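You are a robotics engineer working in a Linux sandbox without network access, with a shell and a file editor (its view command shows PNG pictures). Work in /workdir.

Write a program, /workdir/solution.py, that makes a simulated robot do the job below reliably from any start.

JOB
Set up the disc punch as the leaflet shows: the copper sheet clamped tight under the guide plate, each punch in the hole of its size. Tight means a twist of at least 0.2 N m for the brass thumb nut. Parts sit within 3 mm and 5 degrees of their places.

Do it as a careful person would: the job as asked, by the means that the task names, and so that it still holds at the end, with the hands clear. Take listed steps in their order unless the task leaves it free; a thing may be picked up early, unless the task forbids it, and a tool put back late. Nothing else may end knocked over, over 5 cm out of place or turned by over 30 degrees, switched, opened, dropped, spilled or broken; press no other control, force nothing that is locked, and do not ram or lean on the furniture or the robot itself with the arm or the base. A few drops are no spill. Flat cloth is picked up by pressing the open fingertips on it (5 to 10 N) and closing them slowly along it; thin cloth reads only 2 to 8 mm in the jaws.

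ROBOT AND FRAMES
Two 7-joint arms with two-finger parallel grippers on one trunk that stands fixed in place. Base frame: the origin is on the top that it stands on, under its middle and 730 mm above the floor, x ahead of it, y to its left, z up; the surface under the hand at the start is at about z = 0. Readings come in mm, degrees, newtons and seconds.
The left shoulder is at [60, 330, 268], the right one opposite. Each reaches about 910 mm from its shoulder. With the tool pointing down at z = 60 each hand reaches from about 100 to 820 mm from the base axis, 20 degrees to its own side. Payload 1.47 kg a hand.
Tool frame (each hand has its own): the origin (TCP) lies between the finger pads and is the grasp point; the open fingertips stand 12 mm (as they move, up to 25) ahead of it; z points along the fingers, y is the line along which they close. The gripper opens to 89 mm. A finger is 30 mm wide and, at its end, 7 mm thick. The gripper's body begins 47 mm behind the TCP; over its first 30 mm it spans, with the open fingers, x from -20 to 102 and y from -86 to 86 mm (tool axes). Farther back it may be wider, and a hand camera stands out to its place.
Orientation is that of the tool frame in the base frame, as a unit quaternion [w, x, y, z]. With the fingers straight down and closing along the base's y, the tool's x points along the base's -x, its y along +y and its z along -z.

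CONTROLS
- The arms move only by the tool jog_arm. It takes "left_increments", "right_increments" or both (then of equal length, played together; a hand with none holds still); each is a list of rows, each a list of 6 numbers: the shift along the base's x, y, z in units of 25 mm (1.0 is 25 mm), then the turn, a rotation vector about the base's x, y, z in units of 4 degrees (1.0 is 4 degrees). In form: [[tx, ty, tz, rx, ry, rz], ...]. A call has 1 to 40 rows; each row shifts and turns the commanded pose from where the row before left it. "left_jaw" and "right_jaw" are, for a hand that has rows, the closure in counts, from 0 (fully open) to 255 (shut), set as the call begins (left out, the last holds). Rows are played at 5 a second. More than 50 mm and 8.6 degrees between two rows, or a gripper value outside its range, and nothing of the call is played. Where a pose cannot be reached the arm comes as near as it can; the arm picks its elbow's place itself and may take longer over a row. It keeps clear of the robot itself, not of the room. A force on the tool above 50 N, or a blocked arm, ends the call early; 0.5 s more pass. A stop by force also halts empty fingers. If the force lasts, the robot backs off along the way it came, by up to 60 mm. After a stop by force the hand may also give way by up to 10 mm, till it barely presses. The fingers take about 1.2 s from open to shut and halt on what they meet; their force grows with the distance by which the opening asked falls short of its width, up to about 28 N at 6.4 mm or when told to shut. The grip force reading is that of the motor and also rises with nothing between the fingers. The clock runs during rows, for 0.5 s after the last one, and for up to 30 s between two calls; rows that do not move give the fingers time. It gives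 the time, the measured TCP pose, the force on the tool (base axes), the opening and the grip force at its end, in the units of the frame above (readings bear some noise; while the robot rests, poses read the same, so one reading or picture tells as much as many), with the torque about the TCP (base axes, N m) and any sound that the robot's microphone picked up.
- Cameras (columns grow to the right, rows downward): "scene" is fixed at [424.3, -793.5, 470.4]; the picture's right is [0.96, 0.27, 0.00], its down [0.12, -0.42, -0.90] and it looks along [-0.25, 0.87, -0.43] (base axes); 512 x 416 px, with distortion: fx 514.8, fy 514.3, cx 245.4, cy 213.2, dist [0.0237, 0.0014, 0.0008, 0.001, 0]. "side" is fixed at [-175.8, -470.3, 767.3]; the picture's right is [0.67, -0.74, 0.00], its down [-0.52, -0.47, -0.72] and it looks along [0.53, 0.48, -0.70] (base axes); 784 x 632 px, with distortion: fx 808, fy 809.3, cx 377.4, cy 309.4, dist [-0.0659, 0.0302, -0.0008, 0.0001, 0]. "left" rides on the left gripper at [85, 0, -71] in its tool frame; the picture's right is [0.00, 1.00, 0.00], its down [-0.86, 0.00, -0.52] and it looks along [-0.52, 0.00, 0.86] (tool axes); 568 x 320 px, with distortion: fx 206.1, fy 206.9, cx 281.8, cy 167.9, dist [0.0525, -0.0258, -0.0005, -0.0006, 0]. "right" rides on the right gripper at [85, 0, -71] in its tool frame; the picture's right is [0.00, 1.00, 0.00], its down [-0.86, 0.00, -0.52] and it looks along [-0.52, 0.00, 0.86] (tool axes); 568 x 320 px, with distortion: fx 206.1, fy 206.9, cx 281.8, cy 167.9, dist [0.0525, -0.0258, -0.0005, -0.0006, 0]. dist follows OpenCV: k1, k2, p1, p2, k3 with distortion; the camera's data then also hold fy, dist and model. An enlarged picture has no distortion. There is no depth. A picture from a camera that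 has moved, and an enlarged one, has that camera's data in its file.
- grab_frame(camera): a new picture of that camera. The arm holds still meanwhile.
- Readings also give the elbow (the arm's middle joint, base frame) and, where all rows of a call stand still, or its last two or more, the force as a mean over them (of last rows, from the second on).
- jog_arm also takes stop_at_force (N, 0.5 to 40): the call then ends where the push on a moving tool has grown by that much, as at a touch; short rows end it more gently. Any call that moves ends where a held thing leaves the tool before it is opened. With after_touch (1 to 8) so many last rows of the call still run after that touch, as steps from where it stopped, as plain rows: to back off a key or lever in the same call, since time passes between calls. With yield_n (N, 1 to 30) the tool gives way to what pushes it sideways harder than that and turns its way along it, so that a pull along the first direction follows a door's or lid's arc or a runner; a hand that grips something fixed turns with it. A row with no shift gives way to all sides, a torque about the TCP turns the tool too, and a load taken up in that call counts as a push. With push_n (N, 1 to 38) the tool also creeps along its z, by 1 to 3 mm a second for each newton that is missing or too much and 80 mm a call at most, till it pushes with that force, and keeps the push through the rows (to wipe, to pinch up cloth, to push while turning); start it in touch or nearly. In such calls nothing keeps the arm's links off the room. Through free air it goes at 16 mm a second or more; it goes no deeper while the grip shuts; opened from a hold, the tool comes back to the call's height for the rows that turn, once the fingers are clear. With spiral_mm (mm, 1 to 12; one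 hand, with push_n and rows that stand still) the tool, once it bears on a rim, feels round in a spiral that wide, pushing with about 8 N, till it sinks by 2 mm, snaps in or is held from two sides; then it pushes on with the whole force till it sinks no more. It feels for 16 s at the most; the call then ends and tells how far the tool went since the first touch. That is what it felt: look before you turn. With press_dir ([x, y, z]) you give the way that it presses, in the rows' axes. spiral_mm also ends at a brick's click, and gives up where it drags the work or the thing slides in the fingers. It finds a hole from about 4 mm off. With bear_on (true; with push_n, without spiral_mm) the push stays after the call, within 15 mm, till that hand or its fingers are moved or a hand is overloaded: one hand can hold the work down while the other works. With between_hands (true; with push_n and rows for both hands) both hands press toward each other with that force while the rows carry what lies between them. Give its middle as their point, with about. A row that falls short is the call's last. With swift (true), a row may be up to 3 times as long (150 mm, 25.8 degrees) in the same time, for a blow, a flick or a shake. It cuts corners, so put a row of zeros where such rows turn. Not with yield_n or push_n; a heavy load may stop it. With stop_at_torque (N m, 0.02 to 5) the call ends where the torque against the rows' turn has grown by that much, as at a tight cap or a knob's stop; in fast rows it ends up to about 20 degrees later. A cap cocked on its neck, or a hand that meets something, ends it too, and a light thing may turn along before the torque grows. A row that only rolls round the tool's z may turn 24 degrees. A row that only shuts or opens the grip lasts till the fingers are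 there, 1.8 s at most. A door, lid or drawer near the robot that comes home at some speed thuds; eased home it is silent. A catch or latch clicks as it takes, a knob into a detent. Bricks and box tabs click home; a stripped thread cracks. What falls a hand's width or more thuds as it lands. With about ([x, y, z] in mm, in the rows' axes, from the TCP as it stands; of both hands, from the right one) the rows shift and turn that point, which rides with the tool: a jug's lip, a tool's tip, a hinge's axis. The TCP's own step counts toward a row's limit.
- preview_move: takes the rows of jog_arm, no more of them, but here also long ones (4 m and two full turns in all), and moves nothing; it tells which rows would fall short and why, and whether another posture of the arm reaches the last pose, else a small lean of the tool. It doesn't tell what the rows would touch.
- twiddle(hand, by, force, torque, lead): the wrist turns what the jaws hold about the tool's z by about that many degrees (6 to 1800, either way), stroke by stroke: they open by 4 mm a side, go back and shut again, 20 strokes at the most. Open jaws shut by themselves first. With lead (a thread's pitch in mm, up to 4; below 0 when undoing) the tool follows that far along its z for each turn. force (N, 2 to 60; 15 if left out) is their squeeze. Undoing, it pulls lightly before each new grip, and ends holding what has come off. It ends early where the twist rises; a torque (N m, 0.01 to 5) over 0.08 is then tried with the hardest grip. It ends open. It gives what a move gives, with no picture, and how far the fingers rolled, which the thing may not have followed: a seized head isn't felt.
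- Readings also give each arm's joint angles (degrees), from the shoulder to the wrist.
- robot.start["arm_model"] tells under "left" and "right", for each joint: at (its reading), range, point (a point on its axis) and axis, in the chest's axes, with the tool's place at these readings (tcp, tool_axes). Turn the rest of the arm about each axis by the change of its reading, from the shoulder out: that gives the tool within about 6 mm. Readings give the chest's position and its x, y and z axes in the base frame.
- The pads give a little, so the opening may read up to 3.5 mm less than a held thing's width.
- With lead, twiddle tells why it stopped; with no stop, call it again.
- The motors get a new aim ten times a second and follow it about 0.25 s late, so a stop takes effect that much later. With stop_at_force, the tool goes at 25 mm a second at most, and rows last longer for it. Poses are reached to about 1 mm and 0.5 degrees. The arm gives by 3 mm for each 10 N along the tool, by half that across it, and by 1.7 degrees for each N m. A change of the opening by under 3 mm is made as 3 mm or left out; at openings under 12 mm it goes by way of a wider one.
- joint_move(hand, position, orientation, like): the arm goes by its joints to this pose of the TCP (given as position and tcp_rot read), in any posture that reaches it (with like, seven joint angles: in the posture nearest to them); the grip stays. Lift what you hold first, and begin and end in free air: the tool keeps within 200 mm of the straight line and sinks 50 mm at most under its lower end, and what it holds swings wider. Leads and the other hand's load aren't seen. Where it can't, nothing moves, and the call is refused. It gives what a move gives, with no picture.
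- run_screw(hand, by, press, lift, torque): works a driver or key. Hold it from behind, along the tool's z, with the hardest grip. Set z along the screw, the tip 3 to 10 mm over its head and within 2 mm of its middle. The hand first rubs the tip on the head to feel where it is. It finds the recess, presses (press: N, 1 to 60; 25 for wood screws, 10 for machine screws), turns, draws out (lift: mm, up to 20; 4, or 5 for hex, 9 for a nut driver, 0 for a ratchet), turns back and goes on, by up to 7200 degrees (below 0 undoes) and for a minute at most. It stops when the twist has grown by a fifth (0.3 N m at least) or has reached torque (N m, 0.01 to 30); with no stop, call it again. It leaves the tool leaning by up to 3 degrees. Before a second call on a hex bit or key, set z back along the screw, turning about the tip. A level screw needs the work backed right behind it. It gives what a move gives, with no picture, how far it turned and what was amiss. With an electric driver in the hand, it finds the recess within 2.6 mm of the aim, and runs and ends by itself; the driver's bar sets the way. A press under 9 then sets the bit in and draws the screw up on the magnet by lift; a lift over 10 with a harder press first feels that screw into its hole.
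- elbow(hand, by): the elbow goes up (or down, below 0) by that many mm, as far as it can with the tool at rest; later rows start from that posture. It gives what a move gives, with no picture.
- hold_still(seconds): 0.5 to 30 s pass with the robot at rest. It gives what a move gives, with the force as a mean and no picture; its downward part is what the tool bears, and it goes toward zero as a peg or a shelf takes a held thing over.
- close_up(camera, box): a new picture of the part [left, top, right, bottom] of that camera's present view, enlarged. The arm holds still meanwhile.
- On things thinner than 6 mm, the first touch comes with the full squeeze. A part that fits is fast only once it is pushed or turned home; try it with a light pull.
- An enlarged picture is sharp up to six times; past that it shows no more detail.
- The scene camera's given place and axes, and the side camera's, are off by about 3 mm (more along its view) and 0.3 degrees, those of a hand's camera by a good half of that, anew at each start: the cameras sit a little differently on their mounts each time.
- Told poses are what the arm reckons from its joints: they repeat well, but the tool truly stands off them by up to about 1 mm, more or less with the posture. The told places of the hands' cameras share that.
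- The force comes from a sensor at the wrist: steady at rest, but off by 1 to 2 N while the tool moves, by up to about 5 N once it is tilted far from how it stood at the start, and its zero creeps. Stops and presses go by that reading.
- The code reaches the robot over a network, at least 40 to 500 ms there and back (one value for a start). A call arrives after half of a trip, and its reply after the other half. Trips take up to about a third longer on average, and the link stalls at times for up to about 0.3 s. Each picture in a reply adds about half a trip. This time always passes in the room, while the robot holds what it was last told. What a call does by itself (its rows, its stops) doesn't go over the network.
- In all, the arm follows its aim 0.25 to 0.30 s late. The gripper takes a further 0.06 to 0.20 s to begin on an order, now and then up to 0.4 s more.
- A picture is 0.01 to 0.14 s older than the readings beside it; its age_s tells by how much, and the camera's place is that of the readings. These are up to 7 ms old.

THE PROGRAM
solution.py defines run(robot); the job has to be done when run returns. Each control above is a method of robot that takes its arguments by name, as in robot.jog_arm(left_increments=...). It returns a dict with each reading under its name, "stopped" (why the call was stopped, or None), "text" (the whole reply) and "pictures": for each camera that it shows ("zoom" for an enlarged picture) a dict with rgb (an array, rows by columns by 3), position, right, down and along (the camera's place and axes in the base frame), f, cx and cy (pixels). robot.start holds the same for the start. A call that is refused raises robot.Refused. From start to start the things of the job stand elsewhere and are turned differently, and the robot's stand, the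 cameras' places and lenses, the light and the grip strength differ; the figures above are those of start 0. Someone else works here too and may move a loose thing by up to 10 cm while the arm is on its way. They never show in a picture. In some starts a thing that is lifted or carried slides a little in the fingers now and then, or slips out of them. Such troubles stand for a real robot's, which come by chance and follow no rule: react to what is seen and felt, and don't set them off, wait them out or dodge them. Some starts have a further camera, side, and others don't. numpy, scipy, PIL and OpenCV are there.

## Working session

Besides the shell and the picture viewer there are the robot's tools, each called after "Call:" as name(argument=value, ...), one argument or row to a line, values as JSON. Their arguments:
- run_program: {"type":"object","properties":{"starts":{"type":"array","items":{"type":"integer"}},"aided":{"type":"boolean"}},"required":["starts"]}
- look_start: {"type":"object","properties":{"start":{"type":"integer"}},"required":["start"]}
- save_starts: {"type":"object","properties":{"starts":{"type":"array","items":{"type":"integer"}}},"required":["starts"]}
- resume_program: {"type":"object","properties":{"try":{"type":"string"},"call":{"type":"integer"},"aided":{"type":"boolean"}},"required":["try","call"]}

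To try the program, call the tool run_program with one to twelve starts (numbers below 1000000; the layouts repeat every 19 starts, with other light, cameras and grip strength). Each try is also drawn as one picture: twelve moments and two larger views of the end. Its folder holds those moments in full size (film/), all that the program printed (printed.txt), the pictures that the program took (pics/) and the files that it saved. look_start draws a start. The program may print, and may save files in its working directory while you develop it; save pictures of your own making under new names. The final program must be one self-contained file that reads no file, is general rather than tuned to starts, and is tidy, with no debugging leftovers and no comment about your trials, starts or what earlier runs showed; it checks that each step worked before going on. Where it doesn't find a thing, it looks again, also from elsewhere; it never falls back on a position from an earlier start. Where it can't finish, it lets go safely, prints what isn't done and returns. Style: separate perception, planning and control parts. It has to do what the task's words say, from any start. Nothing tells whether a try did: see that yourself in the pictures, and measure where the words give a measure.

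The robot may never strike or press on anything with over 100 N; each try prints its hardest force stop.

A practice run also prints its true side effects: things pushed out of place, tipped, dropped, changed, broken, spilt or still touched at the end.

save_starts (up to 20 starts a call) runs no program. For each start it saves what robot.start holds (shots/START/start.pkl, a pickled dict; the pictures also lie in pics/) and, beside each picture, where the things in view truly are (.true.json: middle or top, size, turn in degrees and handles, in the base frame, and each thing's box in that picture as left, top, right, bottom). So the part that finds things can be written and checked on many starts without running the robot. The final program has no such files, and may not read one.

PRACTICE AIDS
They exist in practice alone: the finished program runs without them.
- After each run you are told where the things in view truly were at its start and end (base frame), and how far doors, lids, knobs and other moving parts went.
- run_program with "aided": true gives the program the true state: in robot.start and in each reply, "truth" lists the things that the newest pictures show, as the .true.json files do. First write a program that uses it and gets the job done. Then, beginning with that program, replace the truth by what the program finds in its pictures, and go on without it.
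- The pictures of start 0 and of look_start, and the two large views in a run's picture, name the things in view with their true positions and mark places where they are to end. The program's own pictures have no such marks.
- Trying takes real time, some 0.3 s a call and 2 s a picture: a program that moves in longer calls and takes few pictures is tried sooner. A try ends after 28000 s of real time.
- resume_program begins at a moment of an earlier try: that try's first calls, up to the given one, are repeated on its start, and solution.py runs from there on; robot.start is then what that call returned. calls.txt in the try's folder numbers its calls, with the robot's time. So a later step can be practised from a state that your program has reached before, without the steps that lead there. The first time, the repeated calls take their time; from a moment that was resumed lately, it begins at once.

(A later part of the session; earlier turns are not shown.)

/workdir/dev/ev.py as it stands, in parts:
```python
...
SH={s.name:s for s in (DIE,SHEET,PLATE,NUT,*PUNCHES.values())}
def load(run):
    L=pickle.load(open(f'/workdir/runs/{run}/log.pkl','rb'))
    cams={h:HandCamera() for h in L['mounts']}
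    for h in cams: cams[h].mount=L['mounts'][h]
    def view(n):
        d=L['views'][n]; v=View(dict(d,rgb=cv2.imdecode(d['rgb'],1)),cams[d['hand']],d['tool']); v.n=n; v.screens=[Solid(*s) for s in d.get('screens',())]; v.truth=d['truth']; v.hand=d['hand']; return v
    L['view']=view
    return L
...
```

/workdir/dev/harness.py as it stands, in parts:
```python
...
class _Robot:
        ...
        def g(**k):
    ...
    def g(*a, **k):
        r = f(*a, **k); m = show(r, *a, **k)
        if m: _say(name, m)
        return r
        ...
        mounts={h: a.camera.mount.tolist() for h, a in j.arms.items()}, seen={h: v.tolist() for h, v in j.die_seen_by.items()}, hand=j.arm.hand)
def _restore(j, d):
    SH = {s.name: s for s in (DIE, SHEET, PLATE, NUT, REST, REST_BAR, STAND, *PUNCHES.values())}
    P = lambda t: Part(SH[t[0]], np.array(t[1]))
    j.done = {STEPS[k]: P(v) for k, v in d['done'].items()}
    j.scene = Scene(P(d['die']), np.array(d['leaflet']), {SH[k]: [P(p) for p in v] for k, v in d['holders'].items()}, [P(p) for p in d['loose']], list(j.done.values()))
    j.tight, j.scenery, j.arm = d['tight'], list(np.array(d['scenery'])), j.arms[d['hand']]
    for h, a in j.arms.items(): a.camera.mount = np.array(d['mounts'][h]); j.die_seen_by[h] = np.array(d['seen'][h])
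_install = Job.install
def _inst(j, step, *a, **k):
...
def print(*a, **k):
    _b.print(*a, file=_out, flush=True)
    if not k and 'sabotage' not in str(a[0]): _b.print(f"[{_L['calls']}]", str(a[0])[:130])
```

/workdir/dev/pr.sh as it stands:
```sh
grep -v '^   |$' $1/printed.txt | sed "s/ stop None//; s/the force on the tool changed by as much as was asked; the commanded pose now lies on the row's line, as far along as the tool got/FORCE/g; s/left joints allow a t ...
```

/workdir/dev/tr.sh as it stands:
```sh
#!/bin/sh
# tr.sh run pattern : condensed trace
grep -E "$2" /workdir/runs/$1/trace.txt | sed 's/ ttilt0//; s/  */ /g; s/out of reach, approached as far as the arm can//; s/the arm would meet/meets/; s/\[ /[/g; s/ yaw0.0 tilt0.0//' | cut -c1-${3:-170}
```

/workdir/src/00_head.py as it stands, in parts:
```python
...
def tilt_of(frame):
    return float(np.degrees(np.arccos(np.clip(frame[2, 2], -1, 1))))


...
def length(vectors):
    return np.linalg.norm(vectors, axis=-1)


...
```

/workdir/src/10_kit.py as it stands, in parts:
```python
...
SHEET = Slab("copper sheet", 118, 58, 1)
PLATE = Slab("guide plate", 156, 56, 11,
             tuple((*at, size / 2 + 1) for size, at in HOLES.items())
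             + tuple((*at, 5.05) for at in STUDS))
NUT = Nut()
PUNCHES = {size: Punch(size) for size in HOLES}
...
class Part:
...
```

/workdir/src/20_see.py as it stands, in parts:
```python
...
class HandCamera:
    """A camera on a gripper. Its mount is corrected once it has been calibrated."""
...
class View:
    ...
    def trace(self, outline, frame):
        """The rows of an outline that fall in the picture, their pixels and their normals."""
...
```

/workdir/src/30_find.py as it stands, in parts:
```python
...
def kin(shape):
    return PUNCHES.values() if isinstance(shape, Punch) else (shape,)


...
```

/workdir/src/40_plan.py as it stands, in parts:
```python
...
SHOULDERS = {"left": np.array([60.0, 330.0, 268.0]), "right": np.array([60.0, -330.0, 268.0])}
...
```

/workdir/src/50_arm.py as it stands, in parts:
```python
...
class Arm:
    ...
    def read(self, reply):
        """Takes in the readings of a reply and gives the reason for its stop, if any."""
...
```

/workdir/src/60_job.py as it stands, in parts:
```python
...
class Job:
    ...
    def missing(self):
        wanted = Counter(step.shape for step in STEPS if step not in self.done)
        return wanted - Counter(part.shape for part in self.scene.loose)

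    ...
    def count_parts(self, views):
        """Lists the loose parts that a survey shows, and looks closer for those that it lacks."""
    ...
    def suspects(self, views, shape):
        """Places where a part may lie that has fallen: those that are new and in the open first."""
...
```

Call:
resume_program(
  try="026_start32",
  call=351,
  aided=true,
)

```text
start 32: the program ran to its end; ended at 1473 s after 144 calls; force stops 0; side effects: none; picture: runs/028_start32/film.png
truly, at the start (base frame, mm): copper sheet middle [132.0, 65.0, 17.0], turned -79.0 degrees; guide plate middle [230.0, 84.0, 21.0], turned -79.0 degrees; ten millimetre punch middle [265.0, -342.0, 35.0], turned -66.0 degrees; twelve millimetre punch middle [295.0, -407.0, 35.0], turned -66.0 degrees; fourteen millimetre punch middle [280.0, -374.0, 35.0], turned -66.0 degrees; sixteen millimetre punch middle [120.0, -261.0, 30.0], turned -62.0 degrees; nineteen millimetre punch middle [172.0, -446.0, 30.0], turned -130.0 degrees; twenty-two millimetre punch middle [165.0, -205.0, 30.0], turned 80.0 degrees; twenty-five millimetre punch middle [337.0, -67.0, 30.0], turned -170.0 degrees; brass thumb nut middle [39.0, -98.0, 9.0], turned -167.0 degrees; brass thumb nut middle [163.0, -127.0, 9.0], turned 96.0 degrees; purple t-shirt middle [47.0, -665.0, 24.0], its own corners (two of the hem, then the upper outer ends) [[2.0, -643.0, 5.0], [34.0, -647.0, 6.0], [-15.0, -634.0, 7.0], [77.0, -719.0, 5.0]], the middle of its top edge [54.0, -596.0, 6.0], 28% lying open; shirt tray middle [140.0, -656.0, 20.0], turned -90.0 degrees; punch leaflet middle [482.0, -148.0, 133.0], turned -90.0 degrees; blue t-shirt middle [238.0, -648.0, 27.0], its own corners (two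 of the hem, then the upper outer ends) [[287.0, -593.0, 39.0], [288.0, -744.0, 6.0], [142.0, -663.0, 5.0], [270.0, -574.0, 31.0]], the middle of its top edge [283.0, -582.0, 6.0], 25% lying open
truly, at the end (base frame, mm): copper sheet middle [267.0, -149.0, 27.0], turned -90.0 degrees; guide plate middle [268.0, -149.0, 33.0], turned -90.0 degrees; ten millimetre punch middle [252.0, -108.0, 57.0], turned -92.0 degrees; twelve millimetre punch middle [252.0, -134.0, 57.0], turned 88.0 degrees; fourteen millimetre punch middle [252.0, -161.0, 57.0], turned 141.0 degrees; sixteen millimetre punch middle [252.0, -189.0, 57.0], turned 25.0 degrees; nineteen millimetre punch middle [279.0, -111.0, 57.0], turned 7.0 degrees; twenty-two millimetre punch middle [279.0, -146.0, 57.0], turned 118.0 degrees; twenty-five millimetre punch middle [279.0, -184.0, 57.0], turned -139.0 degrees; brass thumb nut middle [268.0, -214.0, 47.0], turned -152.0 degrees; brass thumb nut middle [268.0, -82.0, 47.0], turned 38.0 degrees; pendant bar middle [293.0, 588.0, 53.0], turned -90.0 degrees; pendant bar middle [293.0, 636.0, 53.0], turned -90.0 degrees; blue t-shirt middle [238.0, -648.0, 27.0], its own corners (two of the hem, then the upper outer ends) [[287.0, -593.0, 39.0], [288.0, -744.0, 6.0], [142.0, -663.0, 5.0], [270.0, -574.0, 31.0]], the middle of its top edge [283.0, -582.0, 6.0], 25% lying open; findings block middle [293.0, 612.0, 12.0], turned -90.0 degrees; pendant leaflet middle [482.0, 447.0, 133.0], turned -90.0 degrees
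[141] The disc punch is set up.
[144] cpu 18s
```

```bash
cd /workdir && dev/tr.sh 028_start32 . 130 | awk '{k=$0; sub(/^[^ ]* /,"",k); if(k ~ /preview/){n++; if(n<4)print} else {if(n>3)print "  ..." n; n=0; print}}' | head -50
```

```text
[1|1159] INSTALL 16 mm punch
[10|1174] identify #0 [118.9 -261.3 59.8] -> 16 mm punch [119.5 -261.2 60. ] q0.72 err[-0.5 -0.2 0. ]
[12|1181] preview : row 8, 9 (row 8: meets the robot's body; short by 4.0 mm and 0.0 degrees; another posture of the arm reac
[13|1181] preview : row 9 (row 9: meets the robot's body; short by 24.0 mm and 0.0 degrees; another posture of the arm reache
[16|1188] follow_up #1 d[0.2 0. 0.1] q0.75 err[-0.4 -0.2 0.1]
[19|1196] grip True right 16 mm punch [127.7 -243.9 58.1] h-116 p-34 w16.0 f27.9
[21|1200] elbow {} [127.4, -243.8, 87.4] 
[24|1206] grip_seen #2 [-17. 0. 9.3] d[-1.7 0.1 1.5] turn1.2 q0.77 err[1.5 -1.4 -0.6]
[25|1206] work_error #3 d[-0.6 0. 0.1] 0.0
[30|1216] touch gap 14.7 [0.5, 0.0, -0.1] was [0.2, 0.2, -1.6] stopped in row 8 (righ
[31|1216] grip_seen #4 [-18.7 0. 10.8] d[0.1 0.1 -0.1] turn-0.0 q0.79 err[2. -1.1 -0.1] ttilt2
[32|1223] jog_arm {'spiral_mm': 4} [232.6, -179.1, 84.2] it sank and bears again, or is held from two sides; the comm [0.5, -2.1, 
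[32|1223] lower_into_seat True [232.6 -179.1 84.2] h-29 p-38 off[0. -0.2 -0.1]
[35|1227] seen_again #5 d[-0.1 -0.4 0.3] q0.86 experr[-0.2 -0.2 0. ]
[36|1229] INSTALL 14 mm punch
[40|1238] elbow {} [292.2, -424.4, 290.5] 
[46|1247] identify #6 [279.2 -374.8 65.4] -> 14 mm punch [279.7 -374.8 65.1] q0.74 err[-0.3 -0.8 0.1]
[50|1262] follow_up #7 d[0.1 0.3 -0.3] q0.67 err[-0.3 -0.5 -0.2]
[56|1275] grip True right 14 mm punch [283.3 -380.5 61.9] h123 p-0 w13.6 f27.5
[61|1290] grip_seen #8 [-7.2 -0. -2.6] d[-0.2 0.1 -0.3] turn0.0 q0.80 err[-0.1 0.1 -0.3]
[62|1290] work_error #9 d[-0. -0.3 -0.5] -0.0
[66|1301] lower_into_seat True [245.8 -157.1 84.1] h-30 p-0 off[0.4 0.2 0.5]
[69|1305] seen_again #10 d[0.8 -0.9 -0.3] q0.83 experr[-0.2 0.3 0. ]
[70|1307] INSTALL 12 mm punch
[79|1324] identify #11 [294.1 -407.4 66.1] -> 12 mm punch [294.6 -407.7 65.3] q0.80 err[-0.4 -0.7 0.3]
[83|1336] follow_up #12 d[0.1 0.1 -0.3] q0.85 err[-0.3 -0.5 -0.1]
[89|1349] grip True right 12 mm punch [302.2 -409.6 62.7] h162 p-0 w11.9 f28.2
[93|1360] grip_seen #13 [-7.7 0. -2.4] d[-0.2 0.2 -0.1] turn-0.0 q0.72 err[-0.4 -0.3 -0.6]
[94|1360] work_error #14 d[-0.1 -0.2 -0.2] 0.1
[99|1372] lower_into_seat True [246.1 -128. 84.8] h-45 p-1 off[-0. 0.4 0.6]
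[102|1376] seen_again #15 d[0.6 -0.8 -0.9] q0.85 experr[-0.2 0.3 0. ]
[103|1378] INSTALL 10 mm punch
[112|1395] identify #16 [264.2 -342.2 65.5] -> 10 mm punch [264.7 -342.2 65.1] q0.82 err[-0.3 -0.2 0.1]
[116|1410] follow_up #17 d[0.2 0.4 -0. ] q0.93 err[-0.1 0.2 0. ]
[122|1422] grip True right 10 mm punch [260.9 -341.4 64.9] h176 p-15 w9.9 f27.9
[126|1430] grip_seen #18 [3.8 0. -1.2] d[-0.2 0.1 0.1] turn0.0 q0.90 err[-0.7 0.1 -0.5]
[127|1430] work_error #19 d[-0.5 -0.1 -0.4] -0.2
[129|1438] lower_into_seat True [248.4 -106.1 87.3] h150 p-15 off[0.1 0.3 0.7]
[132|1442] seen_again #20 d[0. -0.1 0.4] q0.88 experr[-0.1 -0.2 0. ]
[141|1460] work_error #21 d[-0.5 -0.9 -0.2] -0.0
[141|1460] check_work #22 gu:0.92/1.3 th:0.75/0.2 th:0.82/0.5 25:0.78/0.6 22:0.70/0.8 19:0.76/0.4 16:0.82/0.7 14:0.80/0.7 12:0.80/
The disc punch is set up.
cpu 18s
```

```bash
cd /workdir && for r in runs/01[78]_* runs/020_* runs/024_* runs/026_*; do [ -f $r/trace.txt ] || continue; grep -B2 -A6 "left the fingers" $r/trace.txt | grep -E "grip True|left the fingers|identify|grip_seen" | sed "s/^/$(basename $r) /; s/ ttilt0//; s/  */ /g" | cut -c1-150; done; for r in runs/0*; do [ -f $r/printed.txt ] && grep -H "left the fingers" $r/printed.txt; done | sed 's/printed.txt//' | cut -c1-100
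```

```text
018_start1 Setback: the guide plate left the fingers.
018_start1 [161|266] identify #9 [386.6 182.6 27. ] -> guide plate [386.1 182.4 26. ] yaw-85.1 tilt0.0 q0.86 err[ 0.1 0.4 -0.5]
018_start1 [171|282] grip_seen #11 [ 0.9 0. 11.5] d[ 0.2 -0. -0.7] turn0.0 q0.63 err[ 0.2 1.1 -0.1]
018_start11 Setback: the thumb nut left the fingers.
018_start11 [230|382] identify #18 [ 347.5 -312.5 7. ] -> thumb nut [ 353.5 -309.1 13. ] yaw-13.8 tilt89.8 q0.60 err[0.4 0.6 0. ] ttilt90
018_start11 [239|391] identify #20 [ 353.5 -309.1 13. ] -> thumb nut [ 353.4 -308.8 13.1] yaw-13.8 tilt89.8 q0.66 err[0.4 0.9 0. ] ttilt90
018_start11 [252|414] grip_seen #22 [ 5.1 0. 16.2] d[-0.5 0.2 0. ] turn-0.0 q0.82 err[-0.1 -0.1 -0.4] ttilt90
020_start6 Setback: the guide plate left the fingers.
020_start6 [175|307] identify #9 [373.4 89.7 27. ] -> guide plate [372.3 90. 25.5] yaw-77.2 tilt0.0 q0.88 err[-0.7 1. -1. ]
024_start11 [333|934] grip True left 19 mm punch [160.7 -50.2 56.2] h100 p0 w18.8 f27.7
024_start11 Setback: the 19 mm punch left the fingers.
024_start11 [391|1014] identify #45 [161.9 -49.3 57.8] -> 19 mm punch [162.7 -49.1 60. ] yaw0.0 tilt0.0 q0.74 err[0.7 0.9 0. ]
024_start11 [406|1048] grip True left 19 mm punch [161.8 -50.4 57.8] h100 p-0 w18.8 f27.6
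024_start17 [446|1124] grip True right 16 mm punch [305.7 -43.5 56.6] h-130 p0 w16.0 f27.7
024_start17 Setback: the 16 mm punch left the fingers.
024_start17 [506|1204] identify #56 [366.9 -64.2 61.4] -> 16 mm punch [366.9 -64.6 60. ] yaw0.0 tilt0.0 q0.68 err[-0.1 -0.6 0. ]
026_start37 [417|1195] grip True right 14 mm punch [ 305. -258.8 60.8] h-102 p0 w14.0 f28.6
026_start37 Setback: the 14 mm punch left the fingers.
026_start37 [478|1295] identify #58 [ 307. -250.2 64.8] -> 14 mm punch [ 307.5 -250.5 64.3] yaw0.0 tilt0.0 q0.77 err[ 1.5 0.5 -0.7]
runs/018_start1/:[111] Setback: the guide plate left the fingers.
runs/018_start11/:[180] Setback: the thumb nut left the fingers.
runs/020_start6/:[126] Setback: the guide plate left the fingers.
runs/024_start11/:[334] Setback: the 19 mm punch left the fingers.
runs/024_start17/:[449] Setback: the 16 mm punch left the fingers.
runs/025_start13/:[118] Setback: the guide plate left the fingers.
runs/025_start13/:[374] Setback: the guide plate left the fingers.
runs/025_start2/:[1566] Setback: the 14 mm punch left the fingers.
runs/025_start2/:[1797] Setback: the 14 mm punch left the fingers.
runs/025_start4/:[430] Setback: the guide plate left the fingers.
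runs/025_start4/:[579] Setback: the guide plate left the fingers.
runs/026_start37/:[418] Setback: the 14 mm punch left the fingers.
```

```bash
cd /workdir && cat dev/t_common.py; cat > dev/t_fall.py <<'EOF'
"""t_fall.py RUN...: lists identify events that were not plain (logged results)"""
exec(open('/workdir/dev/ev.py').read().split("if __name__")[0])
NAMES={10:'ten m',12:'twelve',14:'fourteen',16:'sixteen',19:'nineteen',22:'twenty-two',25:'twenty-five'}
def tshape(t):
    for k,n in NAMES.items():
        if n in t['name']: return PUNCHES[k]
    for s in (SHEET,PLATE,NUT):
        if s.name in t['name']: return s
def truths(vs):
    out={}
    for v in vs:
        for t in v.truth or []:
            if tshape(t): out[(t['name'],tuple(np.round(np.array(t['centre'])/10)))]=t
    return list(out.values())
def nearest(vs,shape,p):
    ts=[t for t in truths(vs) if tshape(t) in kin(shape)]
    return min(ts,key=lambda t:length(p-t['centre'])) if ts else None
if __name__=='__main__':
  for run in sys.argv[1:]:
    L=load(run); last=None
    for e,(kind,ns,name,frame,res) in enumerate(L['events']):
        if kind!='identify': continue
        class V: pass
        vs=[]
        for n in ns: v=V(); v.truth=L['views'][n]['truth']; vs.append(v)
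        p=Part(SH[res[0]],res[1],res[2]) if res else Part(SH[name],frame)
        t=nearest(vs,p.shape,p.middle if res else p.top)
        d=length((p.middle if res else p.top)-t['centre']) if t else 999
        ok=res and d<3 and tshape(t)==p.shape
        if ok and tilt_of(p.pose)<2: continue
        if not res and (d>45 or t['centre'][2]>55): print('.',end=''); continue
        print(f"\n{run[3:]} #{e} {name[:5]} {'OK' if ok else 'BAD' if res else 'NONE'} q{p.quality:.2f} tilt{tilt_of(p.pose):.0f}/{t.get('tilt',0)} d{d:.0f} {np.round(t['centre'])}",end='')
EOF
python dev/t_fall.py 024_start18 025_start0 025_start10 025_start13 025_start18 025_start2 025_start4
```

```text
import sys,pickle,glob,time
for f in sorted(glob.glob('/workdir/src/[0-4]*.py')): exec(compile(open(f).read(),f,'exec'))
np.set_printoptions(precision=2,suppress=True,linewidth=200)
NAMES={'ten':10,'twelve':12,'fourteen':14,'sixteen':16,'nineteen':19,'twenty-two':22,'twenty-five':25}
def draw(view,parts,s=1):
    im=np.clip(view.rgb,0,255).astype('u1').copy()
    if s!=1: im=cv2.resize(im,None,fx=s,fy=s)
    for p in parts:
        rows=p.shape.outline(apply(inverse(p.pose),origin(view.pose)))
        for u,v in (view.project(apply(p.pose,rows[:,:3]))+.5)*s-.5: cv2.circle(im,(int(round(u)),int(round(v))),0,(0,255,0),2 if s>=1 else 1)
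    return im
def save(ims,cols,name='v/a.png'):
    ims=list(ims); ims+=[ims[0]*0]*(-len(ims)%cols)
    cv2.imwrite(name,np.vstack([np.hstack(ims[i:i+cols]) for i in range(0,len(ims),cols)])[...,::-1])
..
_start18 #51 16 mm BAD q0.46 tilt92/0 d75 [430. -10.  57.].
_start18 #60 16 mm BAD q0.46 tilt101/0 d122 [430. -84.  57.]
_start18 #61 16 mm BAD q0.46 tilt106/152 d62 [376. -90.  30.].
_start18 #64 16 mm NONE q0.00 tilt0/152 d26 [376. -90.  30.]......
_start18 #72 16 mm NONE q0.00 tilt0/152 d18 [376. -90.  30.]..
_start0 #8 guide NONE q0.00 tilt0/179 d16 [298.  78.  22.]
_start0 #9 guide NONE q0.00 tilt0/179 d7 [298.  78.  22.]
_start0 #10 guide NONE q0.00 tilt0/179 d5 [298.  78.  22.]
_start0 #11 guide NONE q0.00 tilt0/179 d13 [298.  78.  22.]
_start0 #12 guide NONE q0.00 tilt0/179 d25 [298.  78.  22.]
_start0 #16 guide NONE q0.00 tilt0/179 d5 [298.  78.  22.]
_start0 #17 guide NONE q0.00 tilt0/179 d7 [298.  78.  22.]
_start0 #18 guide NONE q0.00 tilt0/179 d16 [298.  78.  22.]
_start0 #19 guide NONE q0.00 tilt0/179 d13 [298.  78.  22.]
_start0 #20 guide NONE q0.00 tilt0/179 d25 [298.  78.  22.]
_start0 #22 guide NONE q0.00 tilt0/179 d5 [298.  78.  22.]
_start0 #23 guide NONE q0.00 tilt0/179 d7 [298.  78.  22.]
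_start0 #24 guide NONE q0.00 tilt0/179 d16 [298.  78.  22.]
_start0 #25 guide NONE q0.00 tilt0/179 d13 [298.  78.  22.]
_start0 #26 guide NONE q0.00 tilt0/179 d26 [298.  78.  22.]
_start0 #28 guide NONE q0.00 tilt0/179 d16 [298.  78.  22.]
_start0 #29 guide NONE q0.00 tilt0/179 d7 [298.  78.  22.]
_start0 #30 guide NONE q0.00 tilt0/179 d5 [298.  78.  22.]
_start0 #31 guide NONE q0.00 tilt0/179 d13 [298.  78.  22.]
_start0 #32 guide NONE q0.00 tilt0/179 d25 [298.  78.  22.]
_start10 #4 coppe OK q0.98 tilt9/9 d0 [276.  73.  10.]
_start10 #15 guide OK q0.88 tilt9/7 d1 [369. 143.   9.]
_start10 #22 guide OK q0.82 tilt5/5 d1 [418. -48.  38.]
_start10 #24 guide OK q0.81 tilt5/5 d1 [418. -48.  38.]...
_start10 #45 thumb NONE q0.00 tilt0/0 d14 [418.  18.  54.].....................
_start10 #76 25 mm OK q0.76 tilt90/90 d0 [ 422. -213.   13.]
_start10 #81 25 mm OK q0.79 tilt91/90 d0 [ 422. -213.   13.].....
_start10 #103 16 mm OK q0.75 tilt89/90 d1 [333. -69.   8.]
_start10 #111 16 mm OK q0.76 tilt89/90 d1 [333. -69.   8.].........
_start10 #128 12 mm BAD q0.45 tilt0/0 d14 [430. -45.  57.].
_start10 #130 12 mm BAD q0.45 tilt13/0 d125 [430. -11.  57.].
_start10 #132 12 mm BAD q0.46 tilt130/0 d95 [430. -45.  57.]
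_start10 #134 14 mm BAD q0.46 tilt0/0 d10 [430. -45.  57.].....
_start13 #13 guide OK q0.80 tilt16/16 d1 [255. -54.  27.]
_start13 #15 guide OK q0.80 tilt16/16 d1 [255. -54.  27.]
_start13 #28 guide OK q0.75 tilt10/9 d2 [ 208. -118.   10.]
_start18 #12 guide OK q0.69 tilt11/10 d2 [473.  47.  10.]
_start2 #32 25 mm OK q0.74 tilt89/90 d2 [389. -75.  13.]
_start2 #38 25 mm OK q0.76 tilt89/90 d1 [389. -75.  13.]
_start2 #50 19 mm OK q0.85 tilt40/40 d1 [434. -62.  28.]
_start2 #51 19 mm NONE q0.00 tilt0/180 d42 [258. -47.  30.].
_start2 #53 19 mm BAD q0.50 tilt14/0 d11 [330. -46.  57.].
_start2 #62 19 mm BAD q0.49 tilt15/40 d22 [434. -62.  28.]...
_start2 #66 19 mm NONE q0.00 tilt0/40 d19 [434. -62.  28.]
_start2 #68 19 mm BAD q0.47 tilt32/40 d29 [434. -62.  28.]..
_start2 #71 16 mm NONE q0.00 tilt0/180 d15 [258. -47.  30.]..
_start2 #75 19 mm BAD q0.46 tilt32/40 d28 [434. -62.  28.]
_start2 #77 19 mm BAD q0.51 tilt15/40 d22 [434. -62.  28.]....
_start2 #89 19 mm OK q0.85 tilt40/40 d1 [434. -62.  28.]...
_start2 #93 19 mm BAD q0.44 tilt9/0 d7 [330. -46.  57.]
_start2 #95 19 mm BAD q0.44 tilt0/0 d4 [330. -46.  57.]
_start2 #99 19 mm OK q0.83 tilt40/40 d1 [434. -62.  28.]..
_start2 #102 19 mm BAD q0.45 tilt90/40 d154 [434. -62.  28.].
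_start2 #111 19 mm BAD q0.45 tilt31/40 d28 [434. -62.  28.].
_start2 #113 16 mm BAD q0.46 tilt22/180 d218 [258. -47.  30.].
_start2 #115 16 mm BAD q0.48 tilt8/0 d6 [330. -45.  57.]
_start2 #116 16 mm BAD q0.44 tilt16/0 d14 [330. -45.  57.].
_start2 #119 19 mm BAD q0.56 tilt38/40 d3 [434. -62.  28.]....
_start2 #125 19 mm BAD q0.49 tilt15/40 d22 [434. -62.  28.].
_start2 #127 19 mm OK q0.55 tilt179/180 d1 [258. -47.  30.]
_start2 #129 19 mm NONE q0.00 tilt179/180 d30 [258. -47.  30.]
_start2 #130 16 mm OK q0.79 tilt40/40 d1 [434. -62.  28.]
_start2 #132 19 mm OK q0.73 tilt90/90 d1 [366. -13.   8.]....
_start2 #144 16 mm OK q0.77 tilt91/90 d1 [366. -13.   8.]
_start2 #146 16 mm OK q0.69 tilt88/90 d2 [162. -59.   8.]..........
_start2 #185 19 mm BAD q0.47 tilt0/26 d11 [ 219. -282.   42.].
_start2 #187 19 mm BAD q0.49 tilt96/0 d67 [ 229. -247.   35.]..
_start2 #198 14 mm BAD q0.52 tilt96/0 d58 [ 229. -247.   35.]
_start2 #199 19 mm BAD q0.47 tilt0/26 d11 [ 219. -282.   42.]....
_start2 #205 14 mm OK q0.88 tilt26/26 d1 [ 219. -282.   42.]
_start4 #8 guide OK q0.84 tilt4/3 d2 [307.  25.  32.]
_start4 #10 guide OK q0.85 tilt4/3 d2 [307.  25.  32.]
_start4 #13 guide OK q0.84 tilt4/3 d1 [308.  24.  32.]
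_start4 #15 guide OK q0.84 tilt4/3 d1 [308.  24.  32.]
_start4 #18 guide OK q0.85 tilt4/3 d2 [307.  26.  32.]
_start4 #20 guide OK q0.84 tilt4/3 d2 [307.  26.  32.]
_start4 #23 guide OK q0.84 tilt4/3 d2 [306.  26.  32.]
_start4 #25 guide OK q0.85 tilt4/3 d2 [306.  26.  32.]
_start4 #27 guide OK q0.85 tilt4/3 d2 [305.  25.  32.]
_start4 #29 guide OK q0.85 tilt4/3 d2 [305.  25.  32.]
_start4 #32 guide OK q0.85 tilt4/3 d2 [306.  25.  32.]
_start4 #34 guide OK q0.85 tilt4/3 d2 [306.  25.  32.]
_start4 #36 guide OK q0.86 tilt4/3 d2 [304.  25.  32.]
_start4 #38 guide OK q0.86 tilt4/3 d2 [304.  25.  32.]
_start4 #41 guide OK q0.86 tilt4/3 d2 [304.  26.  32.]
_start4 #43 guide OK q0.86 tilt4/3 d2 [304.  26.  32.]
_start4 #46 guide OK q0.86 tilt4/3 d2 [305.  27.  32.]
_start4 #48 guide OK q0.86 tilt4/3 d2 [305.  27.  32.]
_start4 #51 guide OK q0.86 tilt4/3 d2 [306.  28.  32.]
_start4 #53 guide OK q0.86 tilt4/3 d2 [306.  28.  32.]
_start4 #57 guide OK q0.86 tilt4/3 d2 [306.  27.  32.]
_start4 #59 guide OK q0.85 tilt4/3 d2 [306.  27.  32.]
_start4 #62 guide OK q0.86 tilt4/3 d2 [308.  28.  32.]
_start4 #64 guide OK q0.85 tilt4/3 d2 [308.  28.  32.]
_start4 #67 guide OK q0.85 tilt4/4 d2 [308.  28.  32.]
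_start4 #69 guide OK q0.85 tilt4/4 d2 [308.  28.  32.]
_start4 #72 guide OK q0.85 tilt4/3 d2 [308.  28.  32.]
_start4 #74 guide OK q0.85 tilt4/3 d2 [308.  28.  32.]
_start4 #77 guide OK q0.83 tilt7/6 d2 [308.  28.  32.]
_start4 #79 guide OK q0.82 tilt7/6 d2 [308.  28.  32.]
_start4 #82 guide OK q0.86 tilt4/3 d2 [308.  28.  32.]
_start4 #84 guide OK q0.86 tilt4/3 d2 [308.  28.  32.]
_start4 #87 guide OK q0.86 tilt4/3 d2 [308.  27.  32.]
_start4 #89 guide OK q0.86 tilt4/3 d2 [308.  27.  32.]
_start4 #92 guide OK q0.82 tilt7/6 d2 [309.  28.  32.]
_start4 #94 guide OK q0.82 tilt7/6 d2 [309.  28.  32.]
_start4 #97 guide OK q0.86 tilt4/3 d2 [309.  27.  32.]
_start4 #99 guide OK q0.86 tilt4/3 d2 [309.  27.  32.]
_start4 #102 guide OK q0.86 tilt4/3 d2 [309.  26.  32.]
_start4 #104 guide OK q0.85 tilt4/3 d2 [309.  26.  32.]
_start4 #107 guide OK q0.86 tilt4/3 d2 [310.  27.  32.]
_start4 #109 guide OK q0.86 tilt4/3 d2 [310.  27.  32.]
```

```bash
cd /workdir && python dev/ev.py 024_start18 0.8 3 b64 b72 && cp v/a.png v/b.png && python dev/ev.py 025_start2 0.8 3 b71 127 && python -c "
import cv2,numpy as np
cv2.imwrite('v/a.png',np.vstack([cv2.imread('v/b.png'),cv2.imread('v/a.png')]))"
```

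```text
b64 identify [140, 141, 142] 16 mm punch None
b72 identify [172, 173, 174] 16 mm punch None
b71 identify [193, 194, 195] 16 mm punch None
127 identify [371, 372, 373] 19 mm punch 0.55
```

View /workdir/v/a.png

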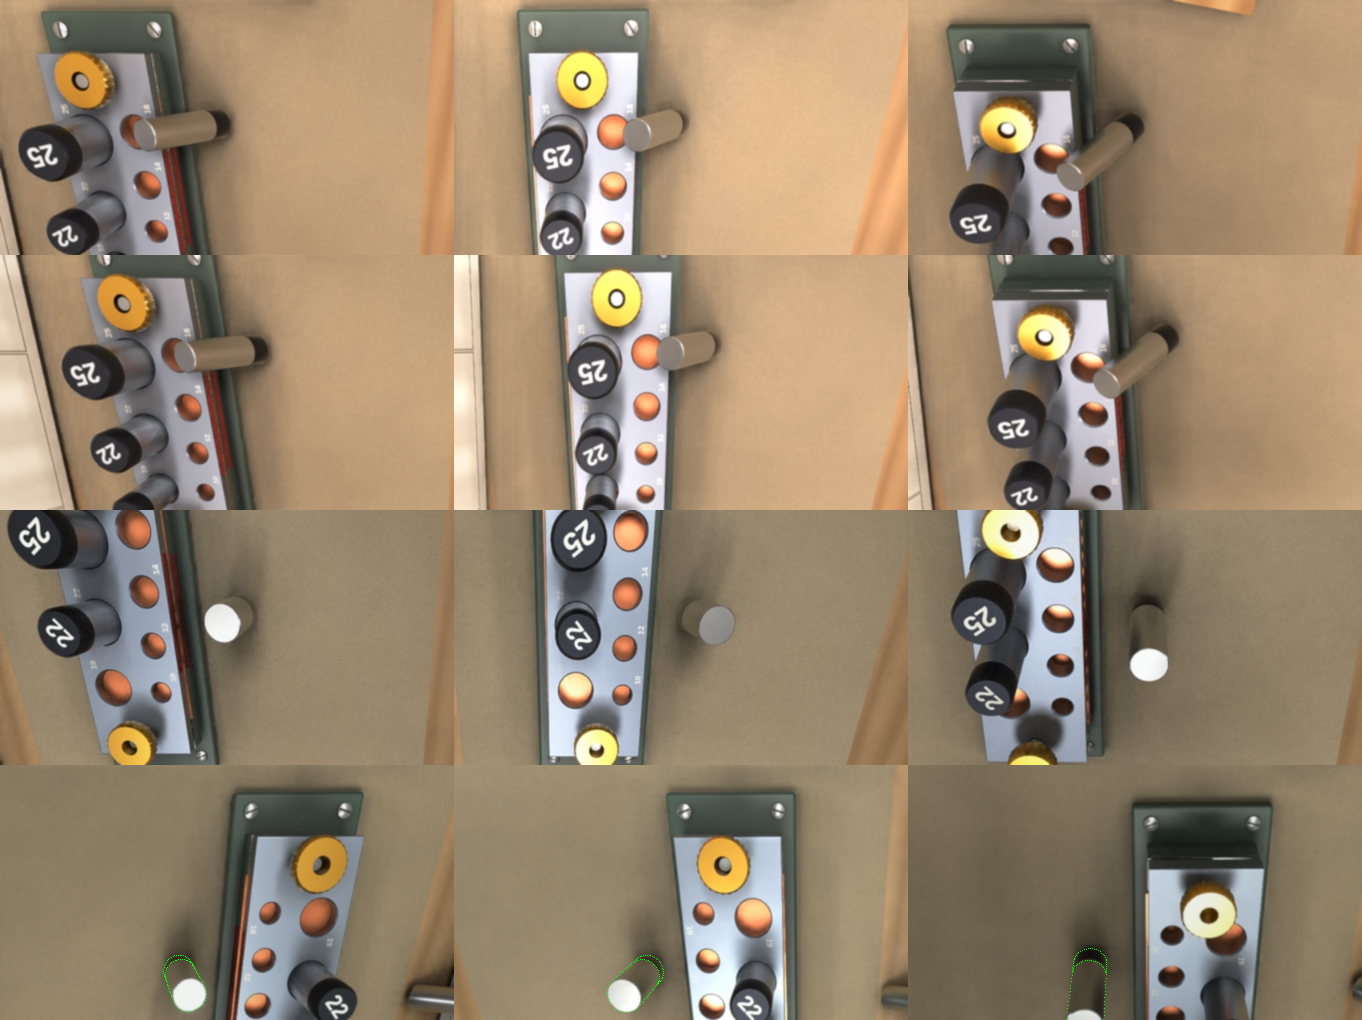

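```bash
cd /workdir
cat > dev/t_rank.py <<'EOF'
"""t_rank.py RUN...: rank of the true fallen part among the suspects of each logged survey"""
exec(open('/workdir/dev/t_fall.py').read().split("\nif __name__")[0])
import re
for f in ('50_arm','60_job'): exec(open(f'/workdir/src/{f}.py').read())
h=open('/workdir/dev/harness.py').read(); exec(h[h.index('def _restore'):h.index('_install =')])
class FA:
    def __init__(s,h): s.hand=h; s.camera=HandCamera()
tot=[]
for run in sys.argv[1:]:
    L=load(run); tr=open(f'/workdir/runs/{run}/trace.txt').read()
    sab=[(int(m[1]),np.array(m[2].split(),float)) for m in re.finditer(r'\[(\d+)\|\d+\] (?:SABOTAGE|lower_into_seat) [^\[]*\[([^\]]*)\]',tr)]
    scenery=None; line=''
    for e,(kind,ns,name,frame,res) in enumerate(L['events']):
        if kind!='survey': continue
        call=L['views'][ns[0]]['call']; ks=[k for k in L['snaps'] if k<call]
        j=Job.__new__(Job); j.arms={h:FA(h) for h in SHOULDERS}; j.die_seen_by={}
        _restore(j,L['snaps'][max(ks) if ks else min(L['snaps'])]); vs=[L['view'](n) for n in ns]
        j.scenery=list(scenery or []); j.mishap=([p for c,p in sab if c<call] or [j.scene.die.top])[-1]
        j.inspect=lambda *a,**k: None
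        j.count_parts(vs)
        if scenery is None: scenery=j.scenery; continue
        j.scenery=list(scenery)
        for shape in j.missing():
            ts=[t for t in truths(vs) if tshape(t)==shape and not any(length(p.middle-t['centre'])<9 for p in j.scene.loose+j.scene.fitted)]
            if not ts: continue
            t=ts[0]; gs=list(filter(j.is_new,j.suspects(vs,shape)))
            r=[i for i,g in enumerate(gs) if length(g.top-t['centre'])<(20 if shape is NUT else 38)]
            tot.append(r[0] if r else 99)
            line+=f" #{e}:{shape.name[:2]},t{t.get('tilt',0)}={r[:2]}/{len(gs)}"
    print(run,line)
print(sorted(tot))
EOF
time python dev/t_rank.py 025_start10 025_start2 025_start13 025_start18 025_start0
```

```text
Traceback (most recent call last):
  File "/workdir/dev/t_rank.py", line 20, in <module>
    j.count_parts(vs)
    ~~~~~~~~~~~~~^^^^
  File "<string>", line 147, in count_parts
  File "/workdir/src/20_see.py", line 311, in ranked
    return sorted(parts, key=lambda part: -part.quality)
  File "<string>", line 147, in <genexpr>
  File "/workdir/src/30_find.py", line 59, in identify_upright
    rough = ranked(searched(views, shape, guess.pose, lattice(radii, 1.5), 1.5) for shape in kin(guess.shape))
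  File "/workdir/src/20_see.py", line 311, in ranked
    return sorted(parts, key=lambda part: -part.quality)
  File "/workdir/src/30_find.py", line 59, in <genexpr>
    rough = ranked(searched(views, shape, guess.pose, lattice(radii, 1.5), 1.5) for shape in kin(guess.shape))
                   ~~~~~~~~^^^^^^^^^^^^^^^^^^^^^^^^^^^^^^^^^^^^^^^^^^^^^^^^^^^^
  File "/workdir/src/20_see.py", line 296, in searched
    rows, pixels, normals = view.trace(shape.outline, frame)
                            ~~~~~~~~~~^^^^^^^^^^^^^^^^^^^^^^
  File "/workdir/src/20_see.py", line 81, in trace
    rows = outline(origin(inverse(to_camera)))
  File "/workdir/src/10_kit.py", line 106, in outline
    sides = head.sides(1 - self.head, -1, count=3 if abs(eye[2]) > length(eye[:2]) else 8)
  File "/workdir/src/10_kit.py", line 47, in sides
    return np.vstack([line(right + low * UP, right + high * UP, **style),
                      ~~~~^^^^^^^^^^^^^^^^^^^^^^^^^^^^^^^^^^^^^^^^^^^^^^
TypeError: 'str' object is not callable

real	0m0.951s
user	0m1.067s
sys	0m0.113s
```

```bash
cd /workdir && sed -i "s/line=''/_ln=''/; s/line+=/_ln+=/; s/print(run,line)/print(run,_ln)/" dev/t_rank.py && time python dev/t_rank.py 025_start10 025_start2 025_start13 025_start18 025_start0
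```

```text
025_start10  #23:gu,t5=[0, 1]/9 #47:th,t90=[]/44 #56:th,t90=[]/44 #62:th,t90=[]/46 #68:th,t90=[]/48 #77:th,t90=[]/53 #77:25,t90=[0, 5]/109 #104:th,t90=[]/44 #104:16,t90=[0]/108 #133:th,t90=[]/14 #133:14,t0=[]/62 #133:12,t0=[]/62 #133:10,t0=[]/62 #142:th,t90=[]/49
025_start2  #33:25,t90=[0, 4]/90 #54:19,t180=[13]/85 #54:16,t40=[0, 3]/85 #67:19,t180=[8, 64]/87 #67:16,t40=[0, 7]/87 #74:19,t180=[5, 88]/89 #74:16,t40=[0, 9]/89 #82:19,t180=[1, 63]/84 #82:16,t40=[0, 5]/84 #94:19,t180=[10, 70]/88 #94:16,t40=[1, 9]/88 #104:19,t180=[1, 58]/80 #104:16,t40=[0, 5]/80 #117:19,t180=[11, 66]/86 #117:16,t40=[1, 9]/86 #124:19,t180=[4, 86]/87 #124:16,t40=[0, 7]/87 #128:19,t180=[1, 65]/90 #128:16,t40=[0, 4]/90 #137:19,t180=[15]/79 #137:16,t90=[0, 1]/79 #160:19,t180=[54]/81 #175:19,t180=[0, 65]/79 #190:19,t180=[1, 69]/82 #190:14,t26=[0]/82 #204:19,t180=[23, 77]/89 #204:14,t26=[0]/89
025_start13  #14:gu,t16=[0, 1]/8
025_start18 
025_start0  #13:gu,t179=[0, 1]/6 #21:gu,t179=[0, 1]/6 #27:gu,t179=[0, 1]/6 #33:gu,t179=[0, 1]/5
[0, 0, 0, 0, 0, 0, 0, 0, 0, 0, 0, 0, 0, 0, 0, 0, 0, 0, 0, 0, 1, 1, 1, 1, 1, 1, 4, 5, 8, 10, 11, 13, 15, 23, 54, 99, 99, 99, 99, 99, 99, 99, 99, 99, 99, 99]
real	3m19.224s
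user	3m21.347s
sys	0m1.773s
```

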